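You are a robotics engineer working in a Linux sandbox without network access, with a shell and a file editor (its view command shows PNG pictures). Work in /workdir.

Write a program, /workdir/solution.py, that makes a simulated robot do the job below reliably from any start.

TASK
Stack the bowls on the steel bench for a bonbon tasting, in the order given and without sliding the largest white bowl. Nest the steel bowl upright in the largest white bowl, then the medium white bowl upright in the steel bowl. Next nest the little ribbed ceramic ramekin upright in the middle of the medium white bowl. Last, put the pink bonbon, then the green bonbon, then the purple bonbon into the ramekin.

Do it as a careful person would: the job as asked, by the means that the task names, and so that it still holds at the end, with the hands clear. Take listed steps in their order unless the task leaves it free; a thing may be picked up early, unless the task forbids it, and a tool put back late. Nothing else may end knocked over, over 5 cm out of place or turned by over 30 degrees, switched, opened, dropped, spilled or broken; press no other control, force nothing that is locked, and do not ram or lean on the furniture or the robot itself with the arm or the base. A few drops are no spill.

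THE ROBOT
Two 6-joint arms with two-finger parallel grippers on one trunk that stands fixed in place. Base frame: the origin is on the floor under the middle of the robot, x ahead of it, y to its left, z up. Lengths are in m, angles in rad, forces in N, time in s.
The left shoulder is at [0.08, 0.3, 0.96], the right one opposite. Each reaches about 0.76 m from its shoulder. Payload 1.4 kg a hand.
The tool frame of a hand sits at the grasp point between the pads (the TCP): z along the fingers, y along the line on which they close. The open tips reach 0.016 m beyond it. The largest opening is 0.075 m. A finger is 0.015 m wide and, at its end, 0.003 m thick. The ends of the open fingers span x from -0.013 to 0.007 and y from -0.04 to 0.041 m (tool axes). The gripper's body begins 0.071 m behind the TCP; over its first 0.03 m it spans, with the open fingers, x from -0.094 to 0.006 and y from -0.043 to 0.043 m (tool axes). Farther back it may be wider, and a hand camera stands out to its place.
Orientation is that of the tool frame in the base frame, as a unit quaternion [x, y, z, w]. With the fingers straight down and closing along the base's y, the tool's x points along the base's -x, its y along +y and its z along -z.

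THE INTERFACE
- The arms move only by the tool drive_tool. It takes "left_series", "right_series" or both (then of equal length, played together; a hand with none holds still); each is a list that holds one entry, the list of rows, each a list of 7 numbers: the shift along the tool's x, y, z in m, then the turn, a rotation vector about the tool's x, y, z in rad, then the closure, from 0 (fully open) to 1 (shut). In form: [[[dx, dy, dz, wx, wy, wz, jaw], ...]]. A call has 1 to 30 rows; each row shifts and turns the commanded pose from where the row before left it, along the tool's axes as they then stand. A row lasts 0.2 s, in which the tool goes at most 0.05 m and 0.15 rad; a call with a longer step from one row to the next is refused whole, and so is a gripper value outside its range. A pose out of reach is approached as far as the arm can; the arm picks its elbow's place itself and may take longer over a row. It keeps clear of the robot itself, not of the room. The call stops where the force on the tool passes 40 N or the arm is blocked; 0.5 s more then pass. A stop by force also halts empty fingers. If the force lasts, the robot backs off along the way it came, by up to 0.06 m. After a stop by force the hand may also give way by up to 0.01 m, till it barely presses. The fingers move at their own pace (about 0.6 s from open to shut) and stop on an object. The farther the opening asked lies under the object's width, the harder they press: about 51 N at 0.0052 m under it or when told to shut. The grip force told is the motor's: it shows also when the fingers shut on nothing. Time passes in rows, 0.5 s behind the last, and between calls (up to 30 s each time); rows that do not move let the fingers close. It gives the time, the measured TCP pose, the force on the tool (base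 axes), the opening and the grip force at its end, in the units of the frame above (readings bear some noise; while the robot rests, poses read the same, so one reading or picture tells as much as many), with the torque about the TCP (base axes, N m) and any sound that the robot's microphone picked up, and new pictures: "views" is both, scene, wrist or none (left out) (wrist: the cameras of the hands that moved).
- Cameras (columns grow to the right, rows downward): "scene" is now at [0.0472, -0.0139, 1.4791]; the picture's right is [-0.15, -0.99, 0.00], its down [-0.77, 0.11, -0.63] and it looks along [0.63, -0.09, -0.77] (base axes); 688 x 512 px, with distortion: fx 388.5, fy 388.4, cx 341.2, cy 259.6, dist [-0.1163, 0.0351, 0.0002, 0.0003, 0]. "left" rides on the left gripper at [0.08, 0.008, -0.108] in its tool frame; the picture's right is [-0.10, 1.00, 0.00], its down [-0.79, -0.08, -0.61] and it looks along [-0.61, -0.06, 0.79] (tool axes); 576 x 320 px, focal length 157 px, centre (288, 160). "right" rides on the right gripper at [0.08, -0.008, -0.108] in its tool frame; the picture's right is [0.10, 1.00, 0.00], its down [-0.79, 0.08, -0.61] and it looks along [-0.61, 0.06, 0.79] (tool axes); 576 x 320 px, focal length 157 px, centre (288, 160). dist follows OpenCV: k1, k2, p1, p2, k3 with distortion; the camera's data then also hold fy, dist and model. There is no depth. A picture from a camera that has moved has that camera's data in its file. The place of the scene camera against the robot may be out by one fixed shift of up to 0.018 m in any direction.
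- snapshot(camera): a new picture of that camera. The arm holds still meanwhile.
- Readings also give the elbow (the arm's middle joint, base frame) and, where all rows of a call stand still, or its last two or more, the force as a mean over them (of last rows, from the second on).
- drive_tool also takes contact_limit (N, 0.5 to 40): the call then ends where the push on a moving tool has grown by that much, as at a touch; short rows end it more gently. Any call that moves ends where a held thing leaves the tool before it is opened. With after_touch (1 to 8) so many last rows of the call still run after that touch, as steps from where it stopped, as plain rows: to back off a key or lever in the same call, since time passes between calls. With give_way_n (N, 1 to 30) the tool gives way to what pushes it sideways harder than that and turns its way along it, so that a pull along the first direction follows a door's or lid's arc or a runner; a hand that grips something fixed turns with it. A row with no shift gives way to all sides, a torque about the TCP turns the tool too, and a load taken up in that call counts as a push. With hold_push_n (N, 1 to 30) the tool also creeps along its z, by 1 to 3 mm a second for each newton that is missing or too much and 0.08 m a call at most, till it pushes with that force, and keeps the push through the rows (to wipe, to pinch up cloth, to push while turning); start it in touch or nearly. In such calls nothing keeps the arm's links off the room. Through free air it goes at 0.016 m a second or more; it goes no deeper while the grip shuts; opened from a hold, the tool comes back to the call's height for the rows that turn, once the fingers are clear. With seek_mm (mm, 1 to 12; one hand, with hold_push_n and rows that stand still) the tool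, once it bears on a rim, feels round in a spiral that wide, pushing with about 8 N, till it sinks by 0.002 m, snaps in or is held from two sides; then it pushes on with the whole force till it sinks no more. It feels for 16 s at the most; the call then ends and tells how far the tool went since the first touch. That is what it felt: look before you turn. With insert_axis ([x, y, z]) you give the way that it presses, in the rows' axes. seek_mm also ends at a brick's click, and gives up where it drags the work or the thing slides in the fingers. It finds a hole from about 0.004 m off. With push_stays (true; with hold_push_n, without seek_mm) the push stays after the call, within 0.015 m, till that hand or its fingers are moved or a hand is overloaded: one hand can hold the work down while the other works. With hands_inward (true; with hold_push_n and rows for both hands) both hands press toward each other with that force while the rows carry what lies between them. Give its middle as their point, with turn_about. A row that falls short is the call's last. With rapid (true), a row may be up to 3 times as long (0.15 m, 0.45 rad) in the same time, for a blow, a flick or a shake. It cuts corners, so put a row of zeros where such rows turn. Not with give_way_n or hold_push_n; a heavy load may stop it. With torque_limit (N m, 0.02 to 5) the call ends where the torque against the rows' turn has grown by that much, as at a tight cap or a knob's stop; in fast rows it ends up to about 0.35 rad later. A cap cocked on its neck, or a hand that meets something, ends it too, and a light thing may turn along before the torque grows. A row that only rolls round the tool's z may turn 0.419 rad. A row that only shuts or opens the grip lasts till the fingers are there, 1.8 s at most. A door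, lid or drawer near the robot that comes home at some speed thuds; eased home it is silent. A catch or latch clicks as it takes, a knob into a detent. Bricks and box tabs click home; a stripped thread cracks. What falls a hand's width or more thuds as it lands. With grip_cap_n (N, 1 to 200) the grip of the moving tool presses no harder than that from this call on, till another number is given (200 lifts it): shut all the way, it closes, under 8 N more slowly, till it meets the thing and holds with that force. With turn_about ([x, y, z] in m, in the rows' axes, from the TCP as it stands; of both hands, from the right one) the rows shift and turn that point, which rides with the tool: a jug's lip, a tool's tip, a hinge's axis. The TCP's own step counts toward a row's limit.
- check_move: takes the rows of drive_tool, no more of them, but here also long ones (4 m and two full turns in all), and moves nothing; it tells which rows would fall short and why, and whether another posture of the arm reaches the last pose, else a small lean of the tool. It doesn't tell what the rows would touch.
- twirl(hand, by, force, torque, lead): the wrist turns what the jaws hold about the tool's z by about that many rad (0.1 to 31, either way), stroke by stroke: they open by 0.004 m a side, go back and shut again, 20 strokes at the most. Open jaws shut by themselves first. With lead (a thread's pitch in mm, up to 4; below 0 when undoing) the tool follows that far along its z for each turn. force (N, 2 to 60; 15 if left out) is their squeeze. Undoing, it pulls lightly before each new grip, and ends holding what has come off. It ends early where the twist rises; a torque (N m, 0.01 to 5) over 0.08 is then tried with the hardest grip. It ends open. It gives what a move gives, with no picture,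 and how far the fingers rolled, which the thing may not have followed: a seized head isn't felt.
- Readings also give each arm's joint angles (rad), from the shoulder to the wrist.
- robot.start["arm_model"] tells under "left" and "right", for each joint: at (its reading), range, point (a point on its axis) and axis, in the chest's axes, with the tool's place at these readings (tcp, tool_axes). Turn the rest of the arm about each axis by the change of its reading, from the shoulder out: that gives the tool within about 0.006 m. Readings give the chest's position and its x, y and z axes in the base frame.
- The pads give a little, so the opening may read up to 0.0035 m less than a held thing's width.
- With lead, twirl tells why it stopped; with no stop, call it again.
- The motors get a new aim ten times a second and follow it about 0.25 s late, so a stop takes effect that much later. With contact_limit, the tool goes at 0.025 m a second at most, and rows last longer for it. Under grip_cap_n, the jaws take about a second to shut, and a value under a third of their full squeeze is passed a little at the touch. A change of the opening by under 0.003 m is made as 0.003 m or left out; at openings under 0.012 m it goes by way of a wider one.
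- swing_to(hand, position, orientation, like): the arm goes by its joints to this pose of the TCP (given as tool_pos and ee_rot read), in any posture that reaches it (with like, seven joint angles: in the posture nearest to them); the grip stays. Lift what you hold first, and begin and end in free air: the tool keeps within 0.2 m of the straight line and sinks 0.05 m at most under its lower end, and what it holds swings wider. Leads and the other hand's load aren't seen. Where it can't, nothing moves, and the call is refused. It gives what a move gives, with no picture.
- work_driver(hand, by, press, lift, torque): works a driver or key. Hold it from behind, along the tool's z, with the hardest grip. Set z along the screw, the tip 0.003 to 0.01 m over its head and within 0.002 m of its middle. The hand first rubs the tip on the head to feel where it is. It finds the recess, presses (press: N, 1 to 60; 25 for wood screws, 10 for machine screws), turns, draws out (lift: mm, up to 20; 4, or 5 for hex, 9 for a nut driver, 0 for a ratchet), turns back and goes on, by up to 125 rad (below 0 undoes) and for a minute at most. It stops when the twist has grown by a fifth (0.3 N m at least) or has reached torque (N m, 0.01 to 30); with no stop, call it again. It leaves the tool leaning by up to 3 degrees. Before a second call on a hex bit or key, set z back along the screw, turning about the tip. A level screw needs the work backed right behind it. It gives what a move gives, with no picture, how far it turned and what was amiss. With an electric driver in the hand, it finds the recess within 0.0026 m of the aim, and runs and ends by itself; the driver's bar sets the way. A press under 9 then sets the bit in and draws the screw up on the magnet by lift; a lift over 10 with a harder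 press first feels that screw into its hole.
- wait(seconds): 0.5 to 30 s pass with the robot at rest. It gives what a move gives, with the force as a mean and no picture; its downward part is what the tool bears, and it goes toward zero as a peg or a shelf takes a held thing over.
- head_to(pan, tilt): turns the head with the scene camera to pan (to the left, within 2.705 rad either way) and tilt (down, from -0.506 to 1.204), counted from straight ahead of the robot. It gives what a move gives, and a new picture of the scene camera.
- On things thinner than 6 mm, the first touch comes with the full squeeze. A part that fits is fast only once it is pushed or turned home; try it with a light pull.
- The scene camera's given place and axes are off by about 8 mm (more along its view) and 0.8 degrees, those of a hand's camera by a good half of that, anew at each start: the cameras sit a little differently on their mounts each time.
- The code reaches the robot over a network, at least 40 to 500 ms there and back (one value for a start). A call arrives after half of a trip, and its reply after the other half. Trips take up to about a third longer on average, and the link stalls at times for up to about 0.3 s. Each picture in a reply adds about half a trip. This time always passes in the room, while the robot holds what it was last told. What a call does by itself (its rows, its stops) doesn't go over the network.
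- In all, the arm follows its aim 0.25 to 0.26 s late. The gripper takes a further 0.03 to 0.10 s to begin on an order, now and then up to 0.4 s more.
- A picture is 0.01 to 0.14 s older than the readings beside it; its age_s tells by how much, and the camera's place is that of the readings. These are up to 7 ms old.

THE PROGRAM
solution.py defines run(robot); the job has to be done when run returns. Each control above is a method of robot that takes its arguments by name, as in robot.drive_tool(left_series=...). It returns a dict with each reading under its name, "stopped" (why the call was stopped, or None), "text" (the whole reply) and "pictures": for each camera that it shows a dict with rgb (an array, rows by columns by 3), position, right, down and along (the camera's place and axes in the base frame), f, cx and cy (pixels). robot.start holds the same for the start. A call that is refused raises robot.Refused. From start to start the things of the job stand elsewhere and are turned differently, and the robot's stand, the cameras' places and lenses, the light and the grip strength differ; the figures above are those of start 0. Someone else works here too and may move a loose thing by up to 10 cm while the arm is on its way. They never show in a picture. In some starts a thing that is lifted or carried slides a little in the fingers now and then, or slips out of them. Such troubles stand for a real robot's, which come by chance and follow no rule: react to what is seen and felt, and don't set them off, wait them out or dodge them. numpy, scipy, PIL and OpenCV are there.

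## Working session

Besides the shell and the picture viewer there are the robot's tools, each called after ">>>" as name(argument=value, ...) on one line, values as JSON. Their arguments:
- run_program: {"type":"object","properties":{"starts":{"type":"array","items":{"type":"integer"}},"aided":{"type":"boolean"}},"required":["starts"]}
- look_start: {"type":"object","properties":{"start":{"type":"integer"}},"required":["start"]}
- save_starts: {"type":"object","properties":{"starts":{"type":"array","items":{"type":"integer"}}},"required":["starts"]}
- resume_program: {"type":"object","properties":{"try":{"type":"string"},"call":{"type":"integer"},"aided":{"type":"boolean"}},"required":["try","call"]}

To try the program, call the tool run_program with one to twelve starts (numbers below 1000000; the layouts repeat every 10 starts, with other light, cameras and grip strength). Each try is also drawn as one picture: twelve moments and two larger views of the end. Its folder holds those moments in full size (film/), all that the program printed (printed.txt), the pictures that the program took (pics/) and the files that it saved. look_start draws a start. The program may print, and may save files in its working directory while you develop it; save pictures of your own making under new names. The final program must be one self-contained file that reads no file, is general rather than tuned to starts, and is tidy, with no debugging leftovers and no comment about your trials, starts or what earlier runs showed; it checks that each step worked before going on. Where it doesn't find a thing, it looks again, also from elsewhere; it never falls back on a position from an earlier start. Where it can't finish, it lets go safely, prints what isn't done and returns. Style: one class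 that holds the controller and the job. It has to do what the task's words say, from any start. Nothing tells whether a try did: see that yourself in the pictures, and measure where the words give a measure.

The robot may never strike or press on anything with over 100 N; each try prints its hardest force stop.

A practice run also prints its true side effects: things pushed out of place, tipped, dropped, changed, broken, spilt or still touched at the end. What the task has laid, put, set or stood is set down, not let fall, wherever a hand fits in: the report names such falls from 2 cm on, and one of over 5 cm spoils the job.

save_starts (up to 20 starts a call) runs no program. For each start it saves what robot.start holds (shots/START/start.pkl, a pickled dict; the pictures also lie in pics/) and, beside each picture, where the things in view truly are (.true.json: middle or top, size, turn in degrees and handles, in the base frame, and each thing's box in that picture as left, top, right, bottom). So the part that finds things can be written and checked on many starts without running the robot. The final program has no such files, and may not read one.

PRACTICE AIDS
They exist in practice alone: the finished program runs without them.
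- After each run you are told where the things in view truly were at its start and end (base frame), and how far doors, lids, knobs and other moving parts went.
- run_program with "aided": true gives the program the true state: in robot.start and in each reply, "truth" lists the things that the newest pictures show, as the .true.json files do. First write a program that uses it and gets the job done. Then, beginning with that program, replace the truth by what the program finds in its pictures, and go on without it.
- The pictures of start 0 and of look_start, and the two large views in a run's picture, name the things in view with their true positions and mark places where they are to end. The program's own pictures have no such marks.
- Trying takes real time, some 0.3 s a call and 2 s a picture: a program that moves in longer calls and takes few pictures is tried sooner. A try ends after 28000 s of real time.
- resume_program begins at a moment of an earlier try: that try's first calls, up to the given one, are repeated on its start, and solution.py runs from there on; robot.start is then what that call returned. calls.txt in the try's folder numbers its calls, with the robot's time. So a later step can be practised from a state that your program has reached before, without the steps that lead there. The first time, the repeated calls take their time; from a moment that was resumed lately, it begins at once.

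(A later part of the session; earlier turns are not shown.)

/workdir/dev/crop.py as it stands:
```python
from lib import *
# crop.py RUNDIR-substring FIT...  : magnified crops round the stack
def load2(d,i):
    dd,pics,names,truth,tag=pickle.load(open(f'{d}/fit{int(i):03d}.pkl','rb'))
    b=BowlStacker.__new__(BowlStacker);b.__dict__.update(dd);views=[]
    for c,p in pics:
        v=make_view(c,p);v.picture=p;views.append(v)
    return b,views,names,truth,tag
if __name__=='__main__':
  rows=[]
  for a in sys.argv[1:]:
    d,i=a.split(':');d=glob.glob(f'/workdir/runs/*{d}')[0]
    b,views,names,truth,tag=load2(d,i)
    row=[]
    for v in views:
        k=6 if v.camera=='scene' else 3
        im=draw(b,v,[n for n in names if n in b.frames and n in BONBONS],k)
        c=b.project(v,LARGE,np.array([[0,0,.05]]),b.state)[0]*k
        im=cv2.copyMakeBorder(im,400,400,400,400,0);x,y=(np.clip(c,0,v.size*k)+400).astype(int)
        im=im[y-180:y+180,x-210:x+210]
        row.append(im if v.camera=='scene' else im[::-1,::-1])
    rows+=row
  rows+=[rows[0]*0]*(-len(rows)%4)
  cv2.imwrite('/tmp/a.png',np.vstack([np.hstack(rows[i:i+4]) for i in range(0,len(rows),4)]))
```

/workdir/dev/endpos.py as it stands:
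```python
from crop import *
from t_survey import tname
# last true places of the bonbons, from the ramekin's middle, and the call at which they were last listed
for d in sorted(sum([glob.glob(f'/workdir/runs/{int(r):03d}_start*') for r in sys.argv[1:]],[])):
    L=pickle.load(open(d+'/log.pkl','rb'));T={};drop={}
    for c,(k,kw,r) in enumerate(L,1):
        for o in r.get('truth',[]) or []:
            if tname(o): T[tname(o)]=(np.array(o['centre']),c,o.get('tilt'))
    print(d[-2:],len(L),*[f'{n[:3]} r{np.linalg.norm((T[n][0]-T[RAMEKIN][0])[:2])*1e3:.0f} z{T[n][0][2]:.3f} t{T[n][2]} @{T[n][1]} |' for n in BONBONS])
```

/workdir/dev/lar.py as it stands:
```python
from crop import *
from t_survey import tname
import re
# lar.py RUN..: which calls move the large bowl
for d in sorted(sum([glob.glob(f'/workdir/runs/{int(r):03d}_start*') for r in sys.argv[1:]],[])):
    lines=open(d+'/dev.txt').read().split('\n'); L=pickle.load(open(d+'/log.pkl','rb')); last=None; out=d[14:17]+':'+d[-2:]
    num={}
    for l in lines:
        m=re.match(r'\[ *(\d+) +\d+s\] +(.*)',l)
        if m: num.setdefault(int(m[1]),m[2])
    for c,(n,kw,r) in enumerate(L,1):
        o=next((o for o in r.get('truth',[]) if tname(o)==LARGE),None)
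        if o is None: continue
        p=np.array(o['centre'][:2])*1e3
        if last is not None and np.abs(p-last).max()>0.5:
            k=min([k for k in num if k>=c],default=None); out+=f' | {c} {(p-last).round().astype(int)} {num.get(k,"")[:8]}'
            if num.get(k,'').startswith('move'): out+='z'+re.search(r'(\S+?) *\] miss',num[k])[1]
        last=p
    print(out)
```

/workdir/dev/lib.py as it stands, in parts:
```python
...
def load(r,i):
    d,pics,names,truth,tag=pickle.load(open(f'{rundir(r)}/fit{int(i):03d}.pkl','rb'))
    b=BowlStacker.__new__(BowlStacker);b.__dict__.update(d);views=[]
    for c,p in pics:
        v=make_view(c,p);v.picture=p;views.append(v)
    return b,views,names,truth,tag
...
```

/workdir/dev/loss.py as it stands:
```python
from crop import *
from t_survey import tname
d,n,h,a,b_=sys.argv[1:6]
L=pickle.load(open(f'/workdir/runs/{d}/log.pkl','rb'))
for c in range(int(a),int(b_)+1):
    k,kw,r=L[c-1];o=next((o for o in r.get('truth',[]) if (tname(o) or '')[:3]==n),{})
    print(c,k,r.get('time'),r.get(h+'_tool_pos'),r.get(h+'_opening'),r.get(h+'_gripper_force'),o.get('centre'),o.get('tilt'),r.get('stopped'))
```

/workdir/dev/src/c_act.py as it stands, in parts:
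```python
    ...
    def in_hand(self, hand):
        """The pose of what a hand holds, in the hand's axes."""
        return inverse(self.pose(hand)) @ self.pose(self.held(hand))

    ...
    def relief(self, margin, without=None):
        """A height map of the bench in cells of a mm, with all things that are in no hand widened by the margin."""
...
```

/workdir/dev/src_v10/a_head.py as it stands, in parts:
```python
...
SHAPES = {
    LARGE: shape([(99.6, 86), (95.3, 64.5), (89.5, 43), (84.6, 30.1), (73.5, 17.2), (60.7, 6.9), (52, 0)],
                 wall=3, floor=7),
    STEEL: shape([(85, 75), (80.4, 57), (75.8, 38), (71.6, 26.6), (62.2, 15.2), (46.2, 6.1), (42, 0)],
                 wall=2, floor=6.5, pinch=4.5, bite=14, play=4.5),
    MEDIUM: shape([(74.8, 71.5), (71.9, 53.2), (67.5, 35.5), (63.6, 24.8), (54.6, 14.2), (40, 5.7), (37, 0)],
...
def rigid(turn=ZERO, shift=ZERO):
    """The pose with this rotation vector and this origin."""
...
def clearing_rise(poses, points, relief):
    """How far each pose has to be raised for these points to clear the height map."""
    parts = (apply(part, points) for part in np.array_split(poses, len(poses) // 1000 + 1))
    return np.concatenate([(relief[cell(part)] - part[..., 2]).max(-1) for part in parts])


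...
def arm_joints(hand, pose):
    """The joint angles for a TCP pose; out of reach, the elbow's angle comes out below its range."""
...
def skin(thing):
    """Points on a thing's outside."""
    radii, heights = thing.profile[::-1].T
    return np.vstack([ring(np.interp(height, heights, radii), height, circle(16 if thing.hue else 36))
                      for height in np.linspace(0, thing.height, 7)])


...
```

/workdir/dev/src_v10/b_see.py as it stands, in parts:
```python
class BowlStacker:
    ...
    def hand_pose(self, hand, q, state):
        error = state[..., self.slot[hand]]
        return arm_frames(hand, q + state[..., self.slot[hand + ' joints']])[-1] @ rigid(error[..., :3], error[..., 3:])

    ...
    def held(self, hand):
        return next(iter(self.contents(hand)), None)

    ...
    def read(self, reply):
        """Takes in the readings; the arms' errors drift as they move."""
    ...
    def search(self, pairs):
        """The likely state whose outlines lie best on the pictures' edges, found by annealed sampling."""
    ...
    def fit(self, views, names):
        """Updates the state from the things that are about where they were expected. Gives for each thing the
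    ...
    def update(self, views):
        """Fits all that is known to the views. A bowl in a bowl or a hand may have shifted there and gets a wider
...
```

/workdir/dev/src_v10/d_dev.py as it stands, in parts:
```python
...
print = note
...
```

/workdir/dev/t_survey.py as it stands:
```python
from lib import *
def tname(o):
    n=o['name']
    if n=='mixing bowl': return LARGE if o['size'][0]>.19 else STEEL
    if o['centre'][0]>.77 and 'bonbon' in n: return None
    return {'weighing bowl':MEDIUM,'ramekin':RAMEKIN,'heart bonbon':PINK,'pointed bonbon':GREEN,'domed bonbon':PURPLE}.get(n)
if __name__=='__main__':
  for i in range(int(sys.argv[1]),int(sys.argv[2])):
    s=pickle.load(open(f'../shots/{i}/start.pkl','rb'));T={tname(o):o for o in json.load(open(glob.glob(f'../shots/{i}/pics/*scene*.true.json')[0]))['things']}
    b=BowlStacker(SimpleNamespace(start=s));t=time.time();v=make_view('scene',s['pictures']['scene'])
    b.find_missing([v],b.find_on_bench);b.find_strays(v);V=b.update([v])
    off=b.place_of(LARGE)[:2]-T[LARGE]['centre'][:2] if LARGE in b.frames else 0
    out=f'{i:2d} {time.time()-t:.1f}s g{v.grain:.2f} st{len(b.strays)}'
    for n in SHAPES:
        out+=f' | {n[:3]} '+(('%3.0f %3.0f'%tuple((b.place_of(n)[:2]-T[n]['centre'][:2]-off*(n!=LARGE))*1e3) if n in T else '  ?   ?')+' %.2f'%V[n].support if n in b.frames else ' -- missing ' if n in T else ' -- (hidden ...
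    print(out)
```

>>> run_program(starts=[70,71,72,73,74,75,76,77,78,79], aided=true)

```text
start 70: the program ran to its end; ended at 510 s after 403 calls; force stops 0; side effects: none; picture: runs/044_start70/film.png
truly, at the start (base frame, m): mixing bowl middle [0.594, -0.348, 0.938], turned 139.0 degrees; mixing bowl middle [0.581, -0.038, 0.943], turned -171.0 degrees; weighing bowl middle [0.64, 0.16, 0.935], turned 0.0 degrees; ramekin middle [0.61, 0.351, 0.923], turned 132.0 degrees; heart bonbon middle [0.544, -0.197, 0.907], turned -180.0 degrees; pointed bonbon middle [0.531, 0.236, 0.912], turned -146.0 degrees; domed bonbon middle [0.517, 0.135, 0.909], turned -129.0 degrees; round bonbon middle [0.6, 0.48, 0.91], turned 0.0 degrees; domed bonbon middle [0.829, 0.385, 0.913], turned -100.0 degrees; open gift box middle [0.84, 0.23, 0.916], turned -90.0 degrees
truly, at the end (base frame, m): mixing bowl middle [0.582, -0.038, 0.945], turned -166.0 degrees; mixing bowl middle [0.581, -0.038, 0.943], turned -171.0 degrees; weighing bowl middle [0.587, -0.036, 0.949], turned -26.0 degrees; ramekin middle [0.588, -0.037, 0.944], turned 97.0 degrees; heart bonbon middle [0.601, -0.016, 0.936], turned 115.0 degrees; pointed bonbon middle [0.606, -0.05, 0.941], turned -156.0 degrees; domed bonbon middle [0.573, -0.04, 0.938], turned -55.0 degrees; round bonbon middle [0.6, 0.48, 0.91], turned 0.0 degrees

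start 71: the program ran to its end; ended at 518 s after 396 calls; force stops 0; side effects: none; picture: runs/044_start71/film.png
truly, at the start (base frame, m): mixing bowl middle [0.711, -0.399, 0.938], turned -163.0 degrees; mixing bowl middle [0.69, -0.06, 0.943], turned 0.0 degrees; weighing bowl middle [0.746, 0.182, 0.935], turned 87.0 degrees; ramekin middle [0.657, 0.369, 0.923], turned -126.0 degrees; heart bonbon middle [0.59, -0.182, 0.907], turned 0.0 degrees; pointed bonbon middle [0.566, 0.141, 0.912], turned -48.0 degrees; domed bonbon middle [0.627, 0.132, 0.909], turned 29.0 degrees; round bonbon middle [0.65, 0.48, 0.91], turned 0.0 degrees
truly, at the end (base frame, m): mixing bowl middle [0.687, -0.066, 0.945], turned -140.0 degrees; mixing bowl middle [0.69, -0.06, 0.943], turned 0.0 degrees; weighing bowl middle [0.686, -0.061, 0.949], turned 57.0 degrees; ramekin middle [0.687, -0.061, 0.944], turned -139.0 degrees; heart bonbon middle [0.701, -0.045, 0.936], turned -53.0 degrees; pointed bonbon middle [0.698, -0.08, 0.941], turned -48.0 degrees; round bonbon middle [0.65, 0.48, 0.91], turned 0.0 degrees

start 72: the program ran to its end; ended at 665 s after 469 calls; force stops 0; side effects: none; picture: runs/044_start72/film.png
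truly, at the start (base frame, m): mixing bowl middle [0.687, -0.357, 0.938], turned 92.0 degrees; mixing bowl middle [0.64, -0.06, 0.943], turned 0.0 degrees; weighing bowl middle [0.685, 0.137, 0.935], turned -83.0 degrees; ramekin middle [0.565, 0.283, 0.923], turned 87.0 degrees; heart bonbon middle [0.515, -0.287, 0.907], turned -93.0 degrees; pointed bonbon middle [0.516, 0.179, 0.912], turned 179.0 degrees; domed bonbon middle [0.527, 0.072, 0.909], turned 162.0 degrees; round bonbon middle [0.6, 0.48, 0.91], turned 0.0 degrees; domed bonbon middle [0.829, 0.385, 0.913], turned -100.0 degrees; open gift box middle [0.84, 0.23, 0.916], turned -90.0 degrees
truly, at the end (base frame, m): mixing bowl middle [0.637, -0.072, 0.945], turned 121.0 degrees; mixing bowl middle [0.638, -0.067, 0.943], turned 1.0 degrees; weighing bowl middle [0.635, -0.067, 0.949], turned -84.0 degrees; ramekin middle [0.634, -0.067, 0.944], turned 60.0 degrees; heart bonbon middle [0.644, -0.053, 0.936], turned -92.0 degrees; pointed bonbon middle [0.645, -0.083, 0.947], turned -178.0 degrees; domed bonbon middle [0.619, -0.072, 0.938], turned 170.0 degrees; round bonbon middle [0.6, 0.48, 0.91], turned 0.0 degrees
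truly, parts that move: bench scale tare button slides from 0 (shut) to 2 (open) mm: -0 at the start, -0 to -0 on the way, -0 at the end

start 73: the program ran to its end; ended at 573 s after 463 calls; force stops 0; side effects: none; picture: runs/044_start73/film.png
truly, at the start (base frame, m): mixing bowl middle [0.675, -0.392, 0.938], turned 83.0 degrees; mixing bowl middle [0.584, -0.062, 0.943], turned 102.0 degrees; weighing bowl middle [0.64, 0.16, 0.935], turned 0.0 degrees; ramekin middle [0.587, 0.397, 0.923], turned -20.0 degrees; heart bonbon middle [0.601, -0.262, 0.907], turned 163.0 degrees; pointed bonbon middle [0.599, 0.286, 0.912], turned 10.0 degrees; domed bonbon middle [0.518, 0.139, 0.909], turned 81.0 degrees; round bonbon middle [0.6, 0.48, 0.91], turned 0.0 degrees; domed bonbon middle [0.829, 0.385, 0.913], turned -100.0 degrees
truly, at the end (base frame, m): mixing bowl middle [0.584, -0.057, 0.945], turned 121.0 degrees; mixing bowl middle [0.584, -0.062, 0.943], turned 102.0 degrees; weighing bowl middle [0.59, -0.058, 0.949], turned -4.0 degrees; ramekin middle [0.59, -0.058, 0.944], turned -54.0 degrees; heart bonbon middle [0.601, -0.067, 0.936], turned 83.0 degrees; pointed bonbon middle [0.595, -0.04, 0.947], turned 45.0 degrees; domed bonbon middle [0.573, -0.069, 0.945], turned 59.0 degrees; round bonbon middle [0.6, 0.48, 0.91], turned 0.0 degrees

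start 74: the program ran to its end; ended at 466 s after 379 calls; force stops 0; side effects: none; picture: runs/044_start74/film.png
truly, at the start (base frame, m): mixing bowl middle [0.625, -0.5, 0.938], turned 163.0 degrees; mixing bowl middle [0.64, -0.16, 0.943], turned 0.0 degrees; weighing bowl middle [0.668, 0.123, 0.935], turned 118.0 degrees; ramekin middle [0.7, 0.347, 0.923], turned -85.0 degrees; heart bonbon middle [0.521, -0.322, 0.907], turned 30.0 degrees; pointed bonbon middle [0.526, 0.072, 0.912], turned 126.0 degrees; domed bonbon middle [0.616, -0.02, 0.909], turned 172.0 degrees; domed bonbon middle [0.829, 0.285, 0.913], turned -100.0 degrees; domed bonbon middle [0.828, 0.347, 0.913], turned -105.0 degrees; domed bonbon middle [0.826, 0.411, 0.913], turned -92.0 degrees
truly, at the end (base frame, m): mixing bowl middle [0.635, -0.155, 0.945], turned -164.0 degrees; mixing bowl middle [0.64, -0.16, 0.943], turned 0.0 degrees; weighing bowl middle [0.63, -0.154, 0.949], turned 136.0 degrees; ramekin middle [0.63, -0.154, 0.944], turned -122.0 degrees; heart bonbon middle [0.639, -0.138, 0.936], turned 36.0 degrees; pointed bonbon middle [0.643, -0.17, 0.941], turned 40.0 degrees; domed bonbon middle [0.616, -0.155, 0.945], turned 161.0 degrees; round bonbon middle [0.6, 0.38, 0.91], turned 0.0 degrees

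start 75: the program ran to its end; ended at 742 s after 482 calls; force stops 0; side effects: none; picture: runs/044_start75/film.png
truly, at the start (base frame, m): mixing bowl middle [0.582, -0.401, 0.938], turned -88.0 degrees; mixing bowl middle [0.64, -0.11, 0.943], turned 0.0 degrees; weighing bowl middle [0.67, 0.11, 0.935], turned -167.0 degrees; ramekin middle [0.678, 0.277, 0.923], turned 56.0 degrees; heart bonbon middle [0.531, -0.272, 0.907], turned 165.0 degrees; pointed bonbon middle [0.545, 0.321, 0.912], turned 10.0 degrees; domed bonbon middle [0.533, 0.119, 0.909], turned -101.0 degrees; round bonbon middle [0.6, 0.43, 0.91], turned 0.0 degrees; domed bonbon middle [0.829, 0.335, 0.913], turned -100.0 degrees; domed bonbon middle [0.828, 0.397, 0.913], turned -105.0 degrees
truly, at the end (base frame, m): mixing bowl middle [0.637, -0.115, 0.945], turned -58.0 degrees; mixing bowl middle [0.64, -0.11, 0.943], turned 0.0 degrees; weighing bowl middle [0.638, -0.111, 0.949], turned -179.0 degrees; ramekin middle [0.637, -0.11, 0.944], turned 19.0 degrees; heart bonbon middle [0.644, -0.089, 0.936], turned -179.0 degrees; pointed bonbon middle [0.656, -0.117, 0.947], turned -107.0 degrees; domed bonbon middle [0.624, -0.118, 0.945], turned -73.0 degrees; round bonbon middle [0.6, 0.43, 0.91], turned 0.0 degrees

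start 76: the program ran to its end; ended at 615 s after 463 calls; force stops 0; side effects: none; picture: runs/044_start76/film.png
truly, at the start (base frame, m): mixing bowl middle [0.677, -0.273, 0.938], turned -109.0 degrees; mixing bowl middle [0.64, -0.01, 0.943], turned 0.0 degrees; weighing bowl middle [0.67, 0.207, 0.935], turned 66.0 degrees; ramekin middle [0.61, 0.399, 0.923], turned 179.0 degrees; heart bonbon middle [0.633, -0.135, 0.907], turned 0.0 degrees; pointed bonbon middle [0.513, 0.17, 0.912], turned 179.0 degrees; domed bonbon middle [0.525, 0.124, 0.909], turned -177.0 degrees; round bonbon middle [0.6, 0.53, 0.91], turned 0.0 degrees; open gift box middle [0.84, 0.28, 0.916], turned -90.0 degrees
truly, at the end (base frame, m): mixing bowl middle [0.639, -0.01, 0.945], turned -78.0 degrees; mixing bowl middle [0.64, -0.01, 0.943], turned 0.0 degrees; weighing bowl middle [0.637, -0.007, 0.949], turned 48.0 degrees; ramekin middle [0.636, -0.007, 0.944], turned 153.0 degrees; heart bonbon middle [0.649, 0.009, 0.936], turned -8.0 degrees; pointed bonbon middle [0.65, -0.024, 0.941], turned 176.0 degrees; domed bonbon middle [0.623, -0.001, 0.938], turned -154.0 degrees; round bonbon middle [0.6, 0.53, 0.91], turned 0.0 degrees

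start 77: the program ran to its end; ended at 569 s after 403 calls; force stops 0; side effects: none; picture: runs/044_start77/film.png
truly, at the start (base frame, m): mixing bowl middle [0.707, -0.208, 0.938], turned -89.0 degrees; mixing bowl middle [0.69, -0.01, 0.943], turned 0.0 degrees; weighing bowl middle [0.722, 0.205, 0.935], turned -177.0 degrees; ramekin middle [0.74, 0.437, 0.923], turned -65.0 degrees; heart bonbon middle [0.575, -0.195, 0.907], turned 100.0 degrees; domed bonbon middle [0.565, 0.123, 0.909], turned -16.0 degrees; round bonbon middle [0.65, 0.53, 0.91], turned 0.0 degrees
truly, at the end (base frame, m): mixing bowl middle [0.689, -0.012, 0.945], turned -81.0 degrees; mixing bowl middle [0.688, -0.01, 0.943], turned -1.0 degrees; weighing bowl middle [0.69, -0.007, 0.949], turned 164.0 degrees; ramekin middle [0.69, -0.007, 0.944], turned -112.0 degrees; heart bonbon middle [0.71, -0.002, 0.936], turned 16.0 degrees; pointed bonbon middle [0.691, -0.025, 0.939], turned -59.0 degrees; domed bonbon middle [0.674, 0.007, 0.939], turned 61.0 degrees

start 78: the program ran to its end; ended at 703 s after 468 calls; force stops 0; side effects: none; picture: runs/044_start78/film.png
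truly, at the start (base frame, m): mixing bowl middle [0.722, -0.327, 0.938], turned -11.0 degrees; mixing bowl middle [0.647, -0.088, 0.943], turned 173.0 degrees; weighing bowl middle [0.713, 0.152, 0.935], turned -87.0 degrees; ramekin middle [0.682, 0.343, 0.923], turned 148.0 degrees; heart bonbon middle [0.562, -0.251, 0.907], turned -98.0 degrees; pointed bonbon middle [0.568, 0.348, 0.912], turned -4.0 degrees; domed bonbon middle [0.598, 0.166, 0.909], turned -124.0 degrees; round bonbon middle [0.65, 0.48, 0.91], turned 0.0 degrees
truly, at the end (base frame, m): mixing bowl middle [0.643, -0.081, 0.945], turned 21.0 degrees; mixing bowl middle [0.644, -0.08, 0.943], turned 173.0 degrees; weighing bowl middle [0.645, -0.076, 0.949], turned -111.0 degrees; ramekin middle [0.645, -0.076, 0.944], turned 149.0 degrees; heart bonbon middle [0.655, -0.059, 0.936], turned -104.0 degrees; pointed bonbon middle [0.662, -0.089, 0.948], turned -80.0 degrees; domed bonbon middle [0.632, -0.079, 0.939], turned -59.0 degrees; round bonbon middle [0.65, 0.48, 0.91], turned 0.0 degrees

start 79: the program ran to its end; ended at 650 s after 520 calls; force stops 0; side effects: none; picture: runs/044_start79/film.png
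truly, at the start (base frame, m): mixing bowl middle [0.648, -0.429, 0.938], turned -72.0 degrees; mixing bowl middle [0.64, -0.11, 0.943], turned 0.0 degrees; weighing bowl middle [0.64, 0.11, 0.935], turned 0.0 degrees; ramekin middle [0.567, 0.324, 0.923], turned 75.0 degrees; heart bonbon middle [0.524, -0.238, 0.907], turned 177.0 degrees; pointed bonbon middle [0.634, 0.218, 0.912], turned -79.0 degrees; domed bonbon middle [0.517, 0.081, 0.909], turned -146.0 degrees; round bonbon middle [0.6, 0.43, 0.91], turned 0.0 degrees; domed bonbon middle [0.829, 0.335, 0.913], turned -100.0 degrees; domed bonbon middle [0.828, 0.397, 0.913], turned -105.0 degrees
truly, at the end (base frame, m): mixing bowl middle [0.645, -0.111, 0.945], turned -34.0 degrees; mixing bowl middle [0.64, -0.11, 0.943], turned 0.0 degrees; weighing bowl middle [0.643, -0.114, 0.949], turned -2.0 degrees; ramekin middle [0.644, -0.115, 0.944], turned -77.0 degrees; heart bonbon middle [0.651, -0.098, 0.936], turned -179.0 degrees; pointed bonbon middle [0.665, -0.13, 0.947], turned 174.0 degrees; domed bonbon middle [0.644, -0.14, 0.939], turned -119.0 degrees; round bonbon middle [0.6, 0.43, 0.91], turned 0.0 degrees
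```

```bash
cd /workdir/dev; python summ.py 044 2>&1 | cut -c1-260 | head -70; python lar.py 044 2>&1 | cut -c1-220 | head -30; python endpos.py 044 2>&1 | cut -c1-220 | head -14
```

```text
S70: | f3 ste.r50 o3.9 !!27 SLIP h0t0 | f9 ste.r50 o3.6 h2t0 | f18 med.l56 o5.1 h2t0 | f26 ram.l48 o6.1 h8t0 | f34 pin.r48 o26.9/3.0 h6t0 | f42 gre.l44 o27.5/2.4 h7t7 | f50 pur.l24 o27.4/2.0 h26t21 {The purple is not seen where it was expected.} PEERin_bowls {
S71: | f3 ste.r57 o2.5 h3t0 | f13 med.l68 o4.0 h5t0 | f21 ram.l60 o6.1 h16t6 | f29 pin.r48 o27.2/3.0 h18t14 | f37 gre.l44 o27.5/1.9 h34t28 {The green is not seen where it was expected.} PEERin_bowls | f49 pur.l44 o27.5/3.0 h36t21 {The purple is not seen where 
S72: | f3 ste.r57 o4.7 h5t0 | f12 med.l64 o4.7 !!71 SLIP h3t0 LAR-2-6@f17 | f18 med.l64 o4.0 h5t0 | f27 ram.l60 o6.5 h9t0 | f35 pin.r44 o27.0/1.8 h9t7 | f44 gre.l48 o27.0/2.9 h20t14 | f54 pur.l40 o28.1/1.6 >bench h0t0 | f62 pur.r36 o27.7/1.7 h25t7 {The purple 
S73: | f3 ste.r57 o4.7 h2t0 | f13 med.l64 o3.9 h4t0 | f21 ram.l52 o6.2 h5t0 | f29 pin.r48 o30.2/1.7 h4t0 | f37 gre.l44 o25.5/1.3 {The left has no good grip on the green.} | f41 gre.l44 o28.2/2.9 >bench h0t0 | f49 gre.r48 {The green is not seen where it was exp
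S74: | f3 ste.r57 o3.5 h4t0 | f12 med.l68 o2.9 h8t3 | f20 ram.l60 o6.4 >bench h0t0 | f28 ram.r60 o6.7 h7t0 {The ramekin is not seen where it was expected.} PEERin_bowls | f39 pin.r48 o28.5/2.0 h3t0 | f47 gre.r44 o27.5/2.7 h13t7 | f55 pur.r48 o27.5/2.3 h17t10 P
S75: | f3 ste.r57 o3.0 h4t0 | f12 med.l64 o4.2 h4t0 | f21 ram.l60 o7.2 >bench h0t0 | f29 ram.r52 o6.5 h4t0 | f37 pin.r48 o27.4/1.9 h10t7 | f46 gre.l44 o28.5/3.5 >bench h0t0 | f54 gre.r48 o27.7/1.7 h17t7 | f62 pur.l32 o27.4/2.8 >bench h0t0 | f70 pur.r36 o27.7/2
S76: | f3 ste.r53 o4.7 h0t0 | f12 med.l60 o4.7 h3t0 | f20 ram.l52 o5.6 h6t0 | f28 pin.r48 o27.7/2.6 h11t7 | f36 gre.l48 o28.1/2.7 h13t7 | f44 pur.l48 o26.6/1.7 {The left does not hold the purple.} h24t0 | f50 pur.l40 o28.3/1.7 h23t7 {The purple is not seen whe
S77: | f3 ste.r57 o3.6 h5t0 | f12 med.l64 o2.4 h4t0 | f21 ram.l60 o6.7 h14t10 | f30 pin.r48 o28.1/2.9 h19t14 | f40 gre.l48 o27.6/1.7 h30t21 | f48 pur.l32 o28.3/1.8 h30t28 {The purple is not seen where it was expected.} PEERin_bowls {real 2145 cpu 47 robot 569}
S78: | f3 ste.r57 o3.1 LAR-3+8@f7 h2t0 | f12 med.l64 o3.1 h2t0 | f20 ram.l60 o6.5 h13t3 | f29 pin.r44 o28.3/2.1 h9t7 | f37 gre.l44 o28.6/2.1 >bench h0t0 | f46 gre.r48 o28.1/1.7 h18t7 | f54 pur.l32 o25.2/0.1 {The left has no good grip on the purple.} | f58 pur.
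S79: | f3 ste.r53 o4.7 h2t0 | f11 med.r64 o2.9 h5t0 | f20 ram.l56 o6.3 >bench h0t0 | f28 ram.r48 o6.3 !!153 SLIP h3t0 | f34 ram.r48 o5.7 h4t0 | f42 pin.r48 o26.8/2.5 h5t0 | f50 gre.l44 o26.0/1.7 >bench h0t0 | f58 gre.r40 o27.9/2.3 h17t14 | f66 pur.r36 o28.7/1.
044:70
044:71
044:72 | 71 [-2 -6] GO ON | 94 [ 0 -1] move l tz994.2
044:73
044:74
044:75
044:76
044:77 | 49 [-2  0] jaws r 9
044:78 | 29 [-3  8] move r tz1029.3
044:79
70 403 pin r25 z0.936 t0 @403 | gre r22 z0.941 t0 @403 | pur r15 z0.938 t0 @403 |
71 396 pin r21 z0.936 t0 @396 | gre r22 z0.941 t0 @396 | pur r18 z0.938 t0 @396 |
72 469 pin r17 z0.936 t0 @469 | gre r19 z0.947 t42 @469 | pur r16 z0.938 t0 @469 |
73 463 pin r14 z0.936 t180 @463 | gre r19 z0.947 t37 @463 | pur r20 z0.945 t40 @463 |
74 379 pin r18 z0.936 t0 @379 | gre r21 z0.941 t0 @379 | pur r14 z0.945 t39 @379 |
75 482 pin r22 z0.936 t0 @482 | gre r20 z0.947 t42 @482 | pur r15 z0.945 t32 @482 |
76 463 pin r21 z0.936 t0 @463 | gre r22 z0.941 t0 @463 | pur r14 z0.938 t0 @463 |
77 403 pin r21 z0.936 t0 @403 | gre r18 z0.939 t108 @403 | pur r21 z0.939 t112 @403 |
78 468 pin r20 z0.936 t0 @468 | gre r21 z0.948 t40 @468 | pur r13 z0.939 t112 @468 |
79 520 pin r18 z0.936 t0 @520 | gre r26 z0.947 t33 @520 | pur r25 z0.939 t112 @520 |
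```

```bash
cd /workdir/dev; python carry3.py 044 2>&1 | cut -c1-260 | head -20
```

```text
37 ask-got of all: 1.1 1.1 1.1 1.1 1.1 1.2 1.2 1.2 1.2 1.2 1.2 1.2 1.2 1.2 1.2 1.2! 1.3 1.3 1.3 1.3 1.3 1.3 1.3 1.3 1.4 1.4 1.5 1.5 1.5 1.5 1.5 1.5 1.5 1.5 1.6 1.6 1.6
044:76 pur LOST from 32.0 ask 27.8 got 26.6 F2.1 ask-got 1.2 | 26.6/1.7 26.6/1.9 26.6/2.4 26.3/0.1 26.3/0.0 26.3/0.0 26.3/0.0 26.3/0.0
```

```bash
cd /workdir/dev; sed -n 1,42p ../runs/044_start78/dev.txt | cut -c1-235; cat path.py
```

```text
[  3     4s] GO ON
[  6     7s]   fit0
[  6     7s]   fit1 lar 97 ste 77 med 91 ram 91 pin 100 gre 100 pur 100
[  7    12s]     jaws r 75.0 -> 74.9 F 0.1 moved [-0.1 -0.0  0.2]
[  8    18s]     move r to [ 451.7 -167.4 1080.1] miss [ 0.9  0.4 -0.5] 0.5deg lean 0 calls 1 bias [ 1 -4  5 -3  2 -2]
[  9    18s]   FINGERS right True [np.float64(0.93)] [-1.3  2.9  1.2  3.3 -0.1 -0.5]
[ 11    18s]   fit2 lar 96/93 ste -/70 med 91/66 ram 89/84 pin 100/100 gre 100/100 pur 100/100
[ 11    18s] TAKE right steel bowl pitch 57 gape 0.032
[ 12    23s]     jaws r 32.0 -> 32.5 F 0.1 moved [-0.9 -0.4 -0.1]
[ 13    27s]     move r to [ 627.4 -295.0 1038.2] miss [ 0.8 -1.1  0.1] 0.5deg lean 0 calls 1 bias [ 1 -4  6 -2 -3 -3]
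[ 15    27s]   fit3 lar 96/73 ste 69/76 med 95/76 ram 94/- pin 100/100 gre 100/- pur 100/- | ste err [-1.1 -0.7 -0.5] tilt 0/0 rel [  75.0 -239.0   -5.0] lar [647.0 -88.0]
[ 16    30s]     move r to [ 641.7 -291.9 1001.1] miss [-0.3 -0.4  0.9] 0.2deg lean 0 calls 1 bias [ 1 -5  8 -6 -1 -1]
[ 18    30s]   fit4 lar 97/70 ste 66/77 med 95/- ram 94/- pin 100/100 gre 100/- pur 100/- | ste err [-1.5 -0.7 -0.4] tilt 0/0 rel [  75.0 -239.0   -5.0] lar [647.0 -88.0]
[ 21    36s]     move r to [ 652.6 -290.4  973.1] miss [0.1 0.0 1.3] 0.4deg lean 0 calls 3 bias [ 2  1  0 -1  0 -1]
[ 23    36s]   fit5 lar 98/82 ste 74/82 med 95/- ram 94/- pin 100/0x gre 100/- pur 100/- | ste err [-1.1 -1.0 -0.5] tilt 0/0 rel [  75.0 -239.0   -5.0] lar [647.0 -88.0]
[ 23    36s]     CLOSED IN along -1.3 side 0.8 up 1.3
[ 24    39s]     jaws r 0.0 -> 3.1 F 60.2 moved [ 1.8 -0.1  1.7]
[ 26    42s]     move r to [ 653.9 -291.0 1000.9] miss [ 0.2 -0.1  0.6] 0.1deg lean 0 calls 2 bias [  2 -17 -13 -33  -2 -10]
[ 28    42s]   fit6 lar 97/76 ste 72/86 med 94/- ram 94/- pin 100/100 gre 100/- pur 100/- | ste err [-1.1 -0.9  0.4] tilt 2/1 rel [  79.0 -231.0   18.0] lar [647.0 -88.0]
[ 28    42s] LAY right steel bowl large white bowl
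[ 28    42s]   release cost 1.4 at [ 3.2 -3.2  3.6] tilt 0
[ 29    48s]     move r to [ 566.3  -97.6 1029.3] miss [-0.9 -1.4  1.2] 0.5deg lean 0 calls 1 bias [  3 -16  -9 -39  -3 -12]
[ 31    48s]   fit7 lar 41x/79 ste 94/88 med 91/- ram 94/- pin 100/- gre 100/0x pur 100/- | ste err [-0.5  7.8 -3.0] tilt 1/0 rel [ 3.0 -8.0 49.0] lar [644.0 -80.0]
[ 31    48s]   release cost 1.2 at [4.5 0.0 3.8] tilt 0
[ 32    51s]     move r to [ 569.1 -104.4 1030.5] miss [ 0.0 -0.6  0.3] 0.4deg lean 0 calls 1 bias [  3 -16  -8 -40  -5 -14]
[ 35    55s]     move r to [ 569.1 -104.4 1026.7] miss [0.2 0.3 2.0] 0.4deg lean 0 calls 3 bias [  1 -14   0 -42 -11 -12]
[ 37    55s]   fit8 lar 57/88 ste 89/80 med 92/- ram 94/- pin 100/- gre 100/- pur 100/- | ste err [-0.9  4.8 -2.2] tilt 0/1 rel [ 4.0 -5.0 50.0] lar [644.0 -80.0]
[ 37    55s]   release cost 1.2 at [4.5 0.0 1.9] tilt 0
[ 39    60s]     move r to [ 569.4  -92.7 1024.6] miss [ 1.4 -0.2 -0.1] 0.2deg lean 0 calls 2 bias [  2 -21   6 -50  -5  -6]
[ 42    64s]     move r to [569.4 -92.7 998.6] miss [-0.4 -0.9 -2.1] 0.5deg lean 0 calls 3 bias [  3 -19  -4 -43  -5  -9]
[ 44    64s]   fit9 lar 82/84 ste 93/89 med 92/- ram 94/- pin 100/- gre 100/0x pur 100/- | ste err [ 0.3  2.9 -1.1] tilt 1/1 rel [ 6.0 -8.0 18.0] lar [644.0 -80.0]
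[ 47    69s]     move r to [566.0 -90.1 990.5] miss [-1.7  0.3  0.3] 0.1deg lean 0 calls 3 bias [  1 -13 -10 -41  -4 -14]
[ 48    71s]     ease, moved [-2.4 -0.6 -2.0] bias [  0.3  -6.3  -5.0 -20.4  -1.9  -7.1]
[ 49    72s]     jaws r 9.5 -> 10.4 F 0.1 moved [ 2.2 -0.0  2.0]
[ 49    72s]     let go, moved [-0.2 -0.6  0.0]
[ 50    75s]     move r to [ 543.2 -101.4 1046.0] miss [-0.7  0.0 -3.6] 0.4deg lean 0 calls 1 bias [ 0  1 -8  7 -1 -3]
[ 52    75s]   fit10 lar 96/92 ste 79/94 med 94/95 ram 94/80 pin 100/- gre 100/0x pur 100/0x | ste err [-1.0  2.3 -0.6] tilt 0/0 rel [-1.0 -2.0  2.0] lar [644.0 -80.0]
[ 54    86s]     move r to [ 250.0 -550.0 1100.0] miss [-0.6 -0.1 -1.8] 0.5deg lean 0 calls 2 bias [ 1 -1 -9  5  1  0]
[ 55    87s]     jaws l 75.0 -> 74.9 F 0.1 moved [0.0 0.0 0.0]
[ 57    96s]     move l to [ 479.7   16.4 1080.2] miss [-2.9 -0.5 -1.7] 0.2deg lean 3 calls 2 bias [ -2  14 -28  14   0  -3]
[ 58    96s]   FINGERS left True [np.float64(0.89)] [-0.5  0.9 -0.2  2.3  0.8  7.8]
[ 60    96s]   fit11 lar 98/87 ste 81/76 med -/79 pin 100/100 | ste err [-1.7  1.1 -0.4] tilt 1/0 rel [-1.0 -2.0  2.0] lar [644.0 -80.0]
from crop import *
d,fit,call,hand=sys.argv[1:5];call=int(call)
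b,views,names,truth,tag=load2('/workdir/runs/'+d,fit);b.update(views)
L=pickle.load(open(f'/workdir/runs/{d}/log.pkl','rb'));rows=L[call-1][1][hand+'_series'][0]
arm=b.arms[hand];P=arm.command;held=b.held(hand);ih=b.in_hand(hand);rel=b.relief(0);ram=b.place_of(RAMEKIN)
print(len(rows),'rows; bias',arm.bias*1e3)
for i,r in enumerate(rows):
    P=P@rigid(r[3:6],r[:3]);q=arm_joints(hand,P)-arm.bias;T=b.hand_pose(hand,q,b.state);B=T@ih
    print(i+1,'step %.0f mm %.0f mrad'%(np.linalg.norm(r[:3])*1e3,np.linalg.norm(r[3:6])*1e3),'foot',((B[:3,3]-ram*[1,1,0])*1e3).round(),'tilt %.0f'%np.degrees(np.arccos(B[2,2])),'clear bonbon %.0f hand %.0f'%(-clearing_rise(B[None],skin(SHAPES[held]),rel)[0]*1e3,-clearing_rise(T[None],hand_points(hand,.028),rel)[0]*1e3),(q*1e3).round())
```

```bash
cd /workdir/dev; sed -n 44,72p ../runs/044_start72/dev.txt | cut -c1-235; python loss.py 044_start78 ste right 22 34 | cut -c1-170
```

```text
[ 56    92s]     jaws l 32.0 -> 32.4 F 0.0 moved [-0.7 -0.4  2.0]
[ 57    95s]     move l to [ 603.1   94.1 1034.7] miss [0.6 0.6 1.4] 0.2deg lean 0 calls 1 bias [ 1  1 -5  2 -2 -2]
[ 59    95s]   fit12 lar 93/74 ste 82/70 med 83/86 ram 100/- pin 100/100 gre 100/- pur 100/- | med err [-0.7  1.0  0.3] tilt 0/0 rel [ 45.0 197.0  -8.0] lar [640.0 -60.0]
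[ 61   100s]     move l to [613.3  89.8 996.9] miss [ 0.8 -0.3  2.6] 0.3deg lean 0 calls 2 bias [ 0  1  2 -4 -2 -2]
[ 63   100s]   fit13 lar 93/96 ste 81/- med 75/87 pin 100/100 gre 100/- pur 100/100 | med err [-0.2  1.7  0.4] tilt 0/0 rel [ 45.0 197.0  -8.0] lar [640.0 -60.0]
[ 64   103s]     move l to [622.5  86.6 968.6] miss [-0.4 -0.3 -1.1] 0.2deg lean 0 calls 1 bias [ 0  1 -2  1 -1 -2]
[ 66   103s]   fit14 lar 91/80 ste 76/- med 67/78 pin 100/100 gre 100/- pur 100/100 | med err [0.0 1.0 0.4] tilt 0/0 rel [ 45.0 197.0  -8.0] lar [640.0 -60.0]
[ 66   103s]     CLOSED IN along -0.7 side 0.3 up 0.5
[ 67   105s]     jaws l 0.0 -> 4.7 F 51.2 moved [-0.0  0.0 -0.0]
[ 68   107s]     move l to [622.3  86.7 994.1] miss [0.1 0.1 0.7] 0.6deg lean 0 calls 1 bias [  0 -12 -20 -24  -1 -11]
[ 70   107s]   fit15 lar 94/84 ste 79/- med 93/86 pin 100/100 gre 100/- pur 100/100 | med err [1.3 1.2 1.0] tilt 0/0 rel [ 44.0 196.0  15.0] lar [640.0 -60.0]
[ 70   107s] LAY left medium white bowl steel bowl
[ 70   107s]   release cost 1.5 at [2.5 2.5 3.1] tilt 0
   !! 71 drive_tool stopped in row 6 (left hand): the held thing left the tool; the commanded pose is now the measured one {}
The left arm stopped: stopped in row 6 (left hand): the held thing left the tool; the commanded pose is now the measured one
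[ 72   112s] GO ON
[ 73   113s]     ease, moved [ 0.5 -0.9  1.9] bias [  0.1  -6.2  -9.8 -12.0  -0.4  -5.6]
[ 74   114s]     jaws l 5.0 -> 6.1 F 0.1 moved [1.4 0.0 2.4]
[ 74   114s]     let go, moved [ 1.9 -0.9  4.3]
[ 75   116s]     move l to [ 606.4   47.7 1127.8] miss [-0.2 -0.8 -2.3] 0.0deg lean 0 calls 1 bias [-1  1 -7  6 -1  0]
[ 77   124s]     move l to [ 250.0  550.0 1100.0] miss [-0.0 -0.5  2.3] 0.4deg lean 0 calls 2 bias [ 0  2 -2  2  3  2]
[ 78   124s]   fit16 lar 74 ste 85 ram 90 pin 100 gre 100 pur 100
[ 78   124s]   fit17 lar 88 ste 88 med 87 ram 90 pin 100 gre 100 pur 100 | med err [-1.3 -0.7  0.6] tilt 0/0 rel [  1.0 173.0  -8.0] lar [638.0 -66.0]
[ 78   124s] TAKE left medium white bowl pitch 64 gape 0.032
[ 79   128s]     jaws l 32.0 -> 32.0 F 0.1 moved [-0.2 -0.0 -0.1]
[ 81   136s]     move l to [ 549.9   79.7 1035.0] miss [ 0.9 -0.9 -1.8] 0.3deg lean 0 calls 2 bias [-1 -2  1  0  1  2]
[ 83   136s]   fit18 lar 95/75 ste 92/78 med 86/91 pin 100/100 gre 100/- pur 100/- | med err [-0.9  0.4  0.5] tilt 0/0 rel [  1.0 173.0  -8.0] lar [638.0 -66.0]
[ 84   140s]     move l to [560.9  72.5 997.1] miss [-0.4  1.1  0.8] 0.2deg lean 0 calls 1 bias [1 0 0 0 3 1]
[ 86   140s]   fit19 lar 92/98 ste 89/- med 84/89 pin 100/100 gre 100/- pur 100/100 | med err [-0.7  1.4  0.7] tilt 0/0 rel [  1.0 173.0  -8.0] lar [638.0 -66.0]
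22 snapshot None None None None [0.722, -0.327, 0.938] 0 None
23 snapshot None None None None [0.722, -0.327, 0.938] 0 None
24 drive_tool 39.0 [0.6608, -0.2744, 0.9695] 0.0031 60.2 [0.727, -0.32, 0.939] 1 None
25 drive_tool 40.7 [0.6588, -0.274, 0.9903] 0.0031 60.3 [0.723, -0.319, 0.956] 2 None
26 drive_tool 42.0 [0.6609, -0.2745, 0.995] 0.0031 60.2 [0.726, -0.319, 0.961] 1 None
27 snapshot None None None None [0.726, -0.319, 0.961] 1 None
28 snapshot None None None None [0.726, -0.319, 0.961] 1 None
29 drive_tool 47.6 [0.5672, -0.0813, 1.0261] 0.0031 60.2 [0.647, -0.088, 0.992] 0 None
30 snapshot None None None None [0.647, -0.088, 0.992] 0 None
31 snapshot None None None None [0.647, -0.088, 0.992] 0 None
32 drive_tool 51.3 [0.5672, -0.0892, 1.0279] 0.0031 60.2 [0.647, -0.086, 0.994] 1 None
33 drive_tool 52.6 [0.5674, -0.0882, 1.0259] 0.0031 60.4 [0.648, -0.085, 0.993] 1 None
34 drive_tool 53.9 [0.5675, -0.0886, 1.0257] 0.0031 59.9 [0.648, -0.085, 0.993] 1 None
```

```bash
cd /workdir/dev; python path.py 044_start78 6 29 right 2>&1 | cut -c1-170; python - <<'E'
import pickle
L=pickle.load(open('/workdir/runs/044_start78/log.pkl','rb'))
for c in (26,29,32):
    k,kw,r=L[c-1]; print(c,{k:v for k,v in r.items() if k.startswith('right') or k in('time','stopped')})
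E
```

```text
16 rows; bias [  1.93 -16.53 -12.88 -32.62  -1.78 -10.33]
1 step 3 mm 10 mrad foot [  40. -664.  924.] tilt 2 clear bonbon 23 hand 74 [ -89.  806.  873.  681.  899. -794.]
2 step 23 mm 50 mrad foot [  34. -641.  929.] tilt 1 clear bonbon 29 hand 77 [ -60.  755.  951.  648.  884. -808.]
3 step 18 mm 21 mrad foot [  32. -631.  944.] tilt 1 clear bonbon 43 hand 92 [ -46.  747.  908.  700.  878. -814.]
4 step 15 mm 21 mrad foot [  28. -620.  956.] tilt 0 clear bonbon 55 hand 103 [ -33.  739.  875.  744.  873. -819.]
5 step 9 mm 31 mrad foot [  25. -610.  954.] tilt 2 clear bonbon 53 hand 105 [ -19.  767.  812.  805.  868. -825.]
6 step 17 mm 21 mrad foot [  21. -600.  968.] tilt 2 clear bonbon 33 hand 118 [  -5.  771.  749.  866.  862. -830.]
7 step 34 mm 49 mrad foot [  14. -579.  996.] tilt 0 clear bonbon 22 hand 80 [  24.  742.  705.  920.  853. -841.]
8 step 19 mm 47 mrad foot [   9. -558.  994.] tilt 1 clear bonbon 7 hand 71 [  54.  769.  647.  979.  844. -850.]
9 step 23 mm 48 mrad foot [   1. -538. 1006.] tilt 0 clear bonbon 20 hand 85 [  85.  714.  711.  951.  836. -859.]
10 step 20 mm 41 mrad foot [  -6. -517. 1006.] tilt 0 clear bonbon 20 hand 91 [ 116.  689.  754.  936.  828. -868.]
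11 step 20 mm 41 mrad foot [ -13. -496. 1006.] tilt 0 clear bonbon 19 hand 93 [ 148.  670.  788.  924.  821. -876.]
12 step 20 mm 41 mrad foot [ -20. -475. 1005.] tilt 0 clear bonbon 32 hand 91 [ 181.  655.  815.  914.  815. -884.]
13 step 25 mm 41 mrad foot [ -27. -454.  990.] tilt 1 clear bonbon 41 hand 73 [ 214.  618.  942.  828.  809. -891.]
14 step 18 mm 21 mrad foot [ -30. -443.  975.] tilt 1 clear bonbon 64 hand 56 [ 231.  602. 1029.  758.  806. -895.]
15 step 18 mm 21 mrad foot [ -35. -433.  959.] tilt 1 clear bonbon 52 hand 37 [ 248.  585. 1116.  689.  803. -898.]
16 step 0 mm 0 mrad foot [ -35. -433.  959.] tilt 1 clear bonbon 52 hand 37 [ 248.  585. 1116.  689.  803. -898.]
26 {'stopped': None, 'time': 42.0, 'right_tool_pos': [0.6609, -0.2745, 0.995], 'right_ee_rot': [-0.419, 0.776, 0.122, 0.455], 'right_ft_force': [-5.2, 0.8, -3.9], 'right_ft_torque': [0.04, 0.1, 0.02], 'right_opening': 0.0031, 'right_gripper_force': 60.2, 'right_joint angles': [-0.089, 0.806, 0.0, 0.876, 0.679, 0.899, -0.792], 'right_elbow': [0.2701, -0.319, 1.1431], "right joints allow a turn about the tool's z of": [2.967, -1.222]}
29 {'stopped': None, 'time': 47.6, 'right_tool_pos': [0.5672, -0.0813, 1.0261], 'right_ee_rot': [-0.579, 0.658, 0.222, 0.427], 'right_ft_force': [6.7, 1.5, 0.3], 'right_ft_torque': [0.01, 0.27, -0.05], 'right_opening': 0.0031, 'right_gripper_force': 60.2, 'right_joint angles': [0.243, 0.597, 0.0, 1.103, 0.707, 0.808, -0.895], 'right_elbow': [0.2239, -0.2588, 1.178], "right joints allow a turn about the tool's z of": [2.967, -1.047]}
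32 {'stopped': None, 'time': 51.3, 'right_tool_pos': [0.5672, -0.0892, 1.0279], 'right_ee_rot': [-0.611, 0.627, 0.234, 0.423], 'right_ft_force': [-7.3, -0.1, -4.5], 'right_ft_torque': [0.0, 0.14, -0.02], 'right_opening': 0.0031, 'right_gripper_force': 60.2, 'right_joint angles': [0.216, 0.642, 0.0, 1.011, 0.827, 0.742, -1.028], 'right_elbow': [0.234, -0.262, 1.1711], "right joints allow a turn about the tool's z of": [3.142, -0.873]}
```

```bash
cd /workdir/dev; cat > path2.py <<'E'
from crop import *
import re
out=[]
for d in sorted(sum([glob.glob(f'/workdir/runs/{int(r):03d}_start*') for r in sys.argv[1:]],[])):
    lines=open(d+'/dev.txt').read().split('\n'); L=pickle.load(open(d+'/log.pkl','rb')); fit=None
    for l in lines:
        m=re.search(r'  fit(\d+)',l)
        if m: fit=m[1]
        m=re.match(r'\[ *(\d+).*LAY (\w+) (steel|medium|ramekin).*bowl$',l)
        if not m: continue
        call,hand=int(m[1])+1,m[2]
        try:
            b,views,names,truth,tag=load2(d,fit);b.update(views)
            rows=L[call-1][1][hand+'_series'][0]
        except Exception as e: continue
        arm=b.arms[hand];P=arm.command;held=b.held(hand);ih=b.in_hand(hand);rel=b.relief(0);Q=[]
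        for r in rows:
            P=P@rigid(r[3:6],r[:3]);Q.append(arm_joints(hand,P)-arm.bias)
        Q=np.array(Q);t=np.arange(0,len(Q)-1,.25);Q=np.stack([np.interp(t,np.arange(len(Q)),c) for c in Q.T],-1)
        B=b.hand_pose(hand,Q,b.state)@ih
        c=-clearing_rise(B,skin(SHAPES[held]),rel)*1e3
        out.append((c.min(),f"{d[14:17]}:{d.split('start')[1]} {held[:3]} {c.min():.0f}@{t[c.argmin()]+1:.0f}/{len(rows)}"))
out.sort();print(' | '.join(o[1] for o in out[:24]));print(len(out),np.percentile([o[0] for o in out],[10,50,90]))
E
python path2.py 043 044 2>&1 | cut -c1-1200
```

```text
044:77 ram -3@18/28 | 043:65 ram -3@15/25 | 044:71 ram -2@17/27 | 043:67 ram -1@18/28 | 043:68 ram -0@18/27 | 043:66 ram 0@18/27 | 044:78 ram 1@18/27 | 043:67 ste 2@4/14 | 044:77 med 4@11/16 | 044:77 ste 4@6/15 | 044:74 med 4@13/19 | 043:61 ram 4@22/26 | 044:72 ram 4@15/25 | 043:63 ram 4@20/29 | 043:67 med 4@9/16 | 043:62 med 4@6/14 | 044:76 ste 4@9/18 | 043:66 ste 4@9/18 | 044:75 ste 5@10/19 | 043:60 ste 5@11/20 | 044:71 med 5@12/17 | 043:66 med 5@7/15 | 044:76 med 5@7/15 | 043:64 ste 6@14/23
63 [ 0.76  6.59 11.12]
```

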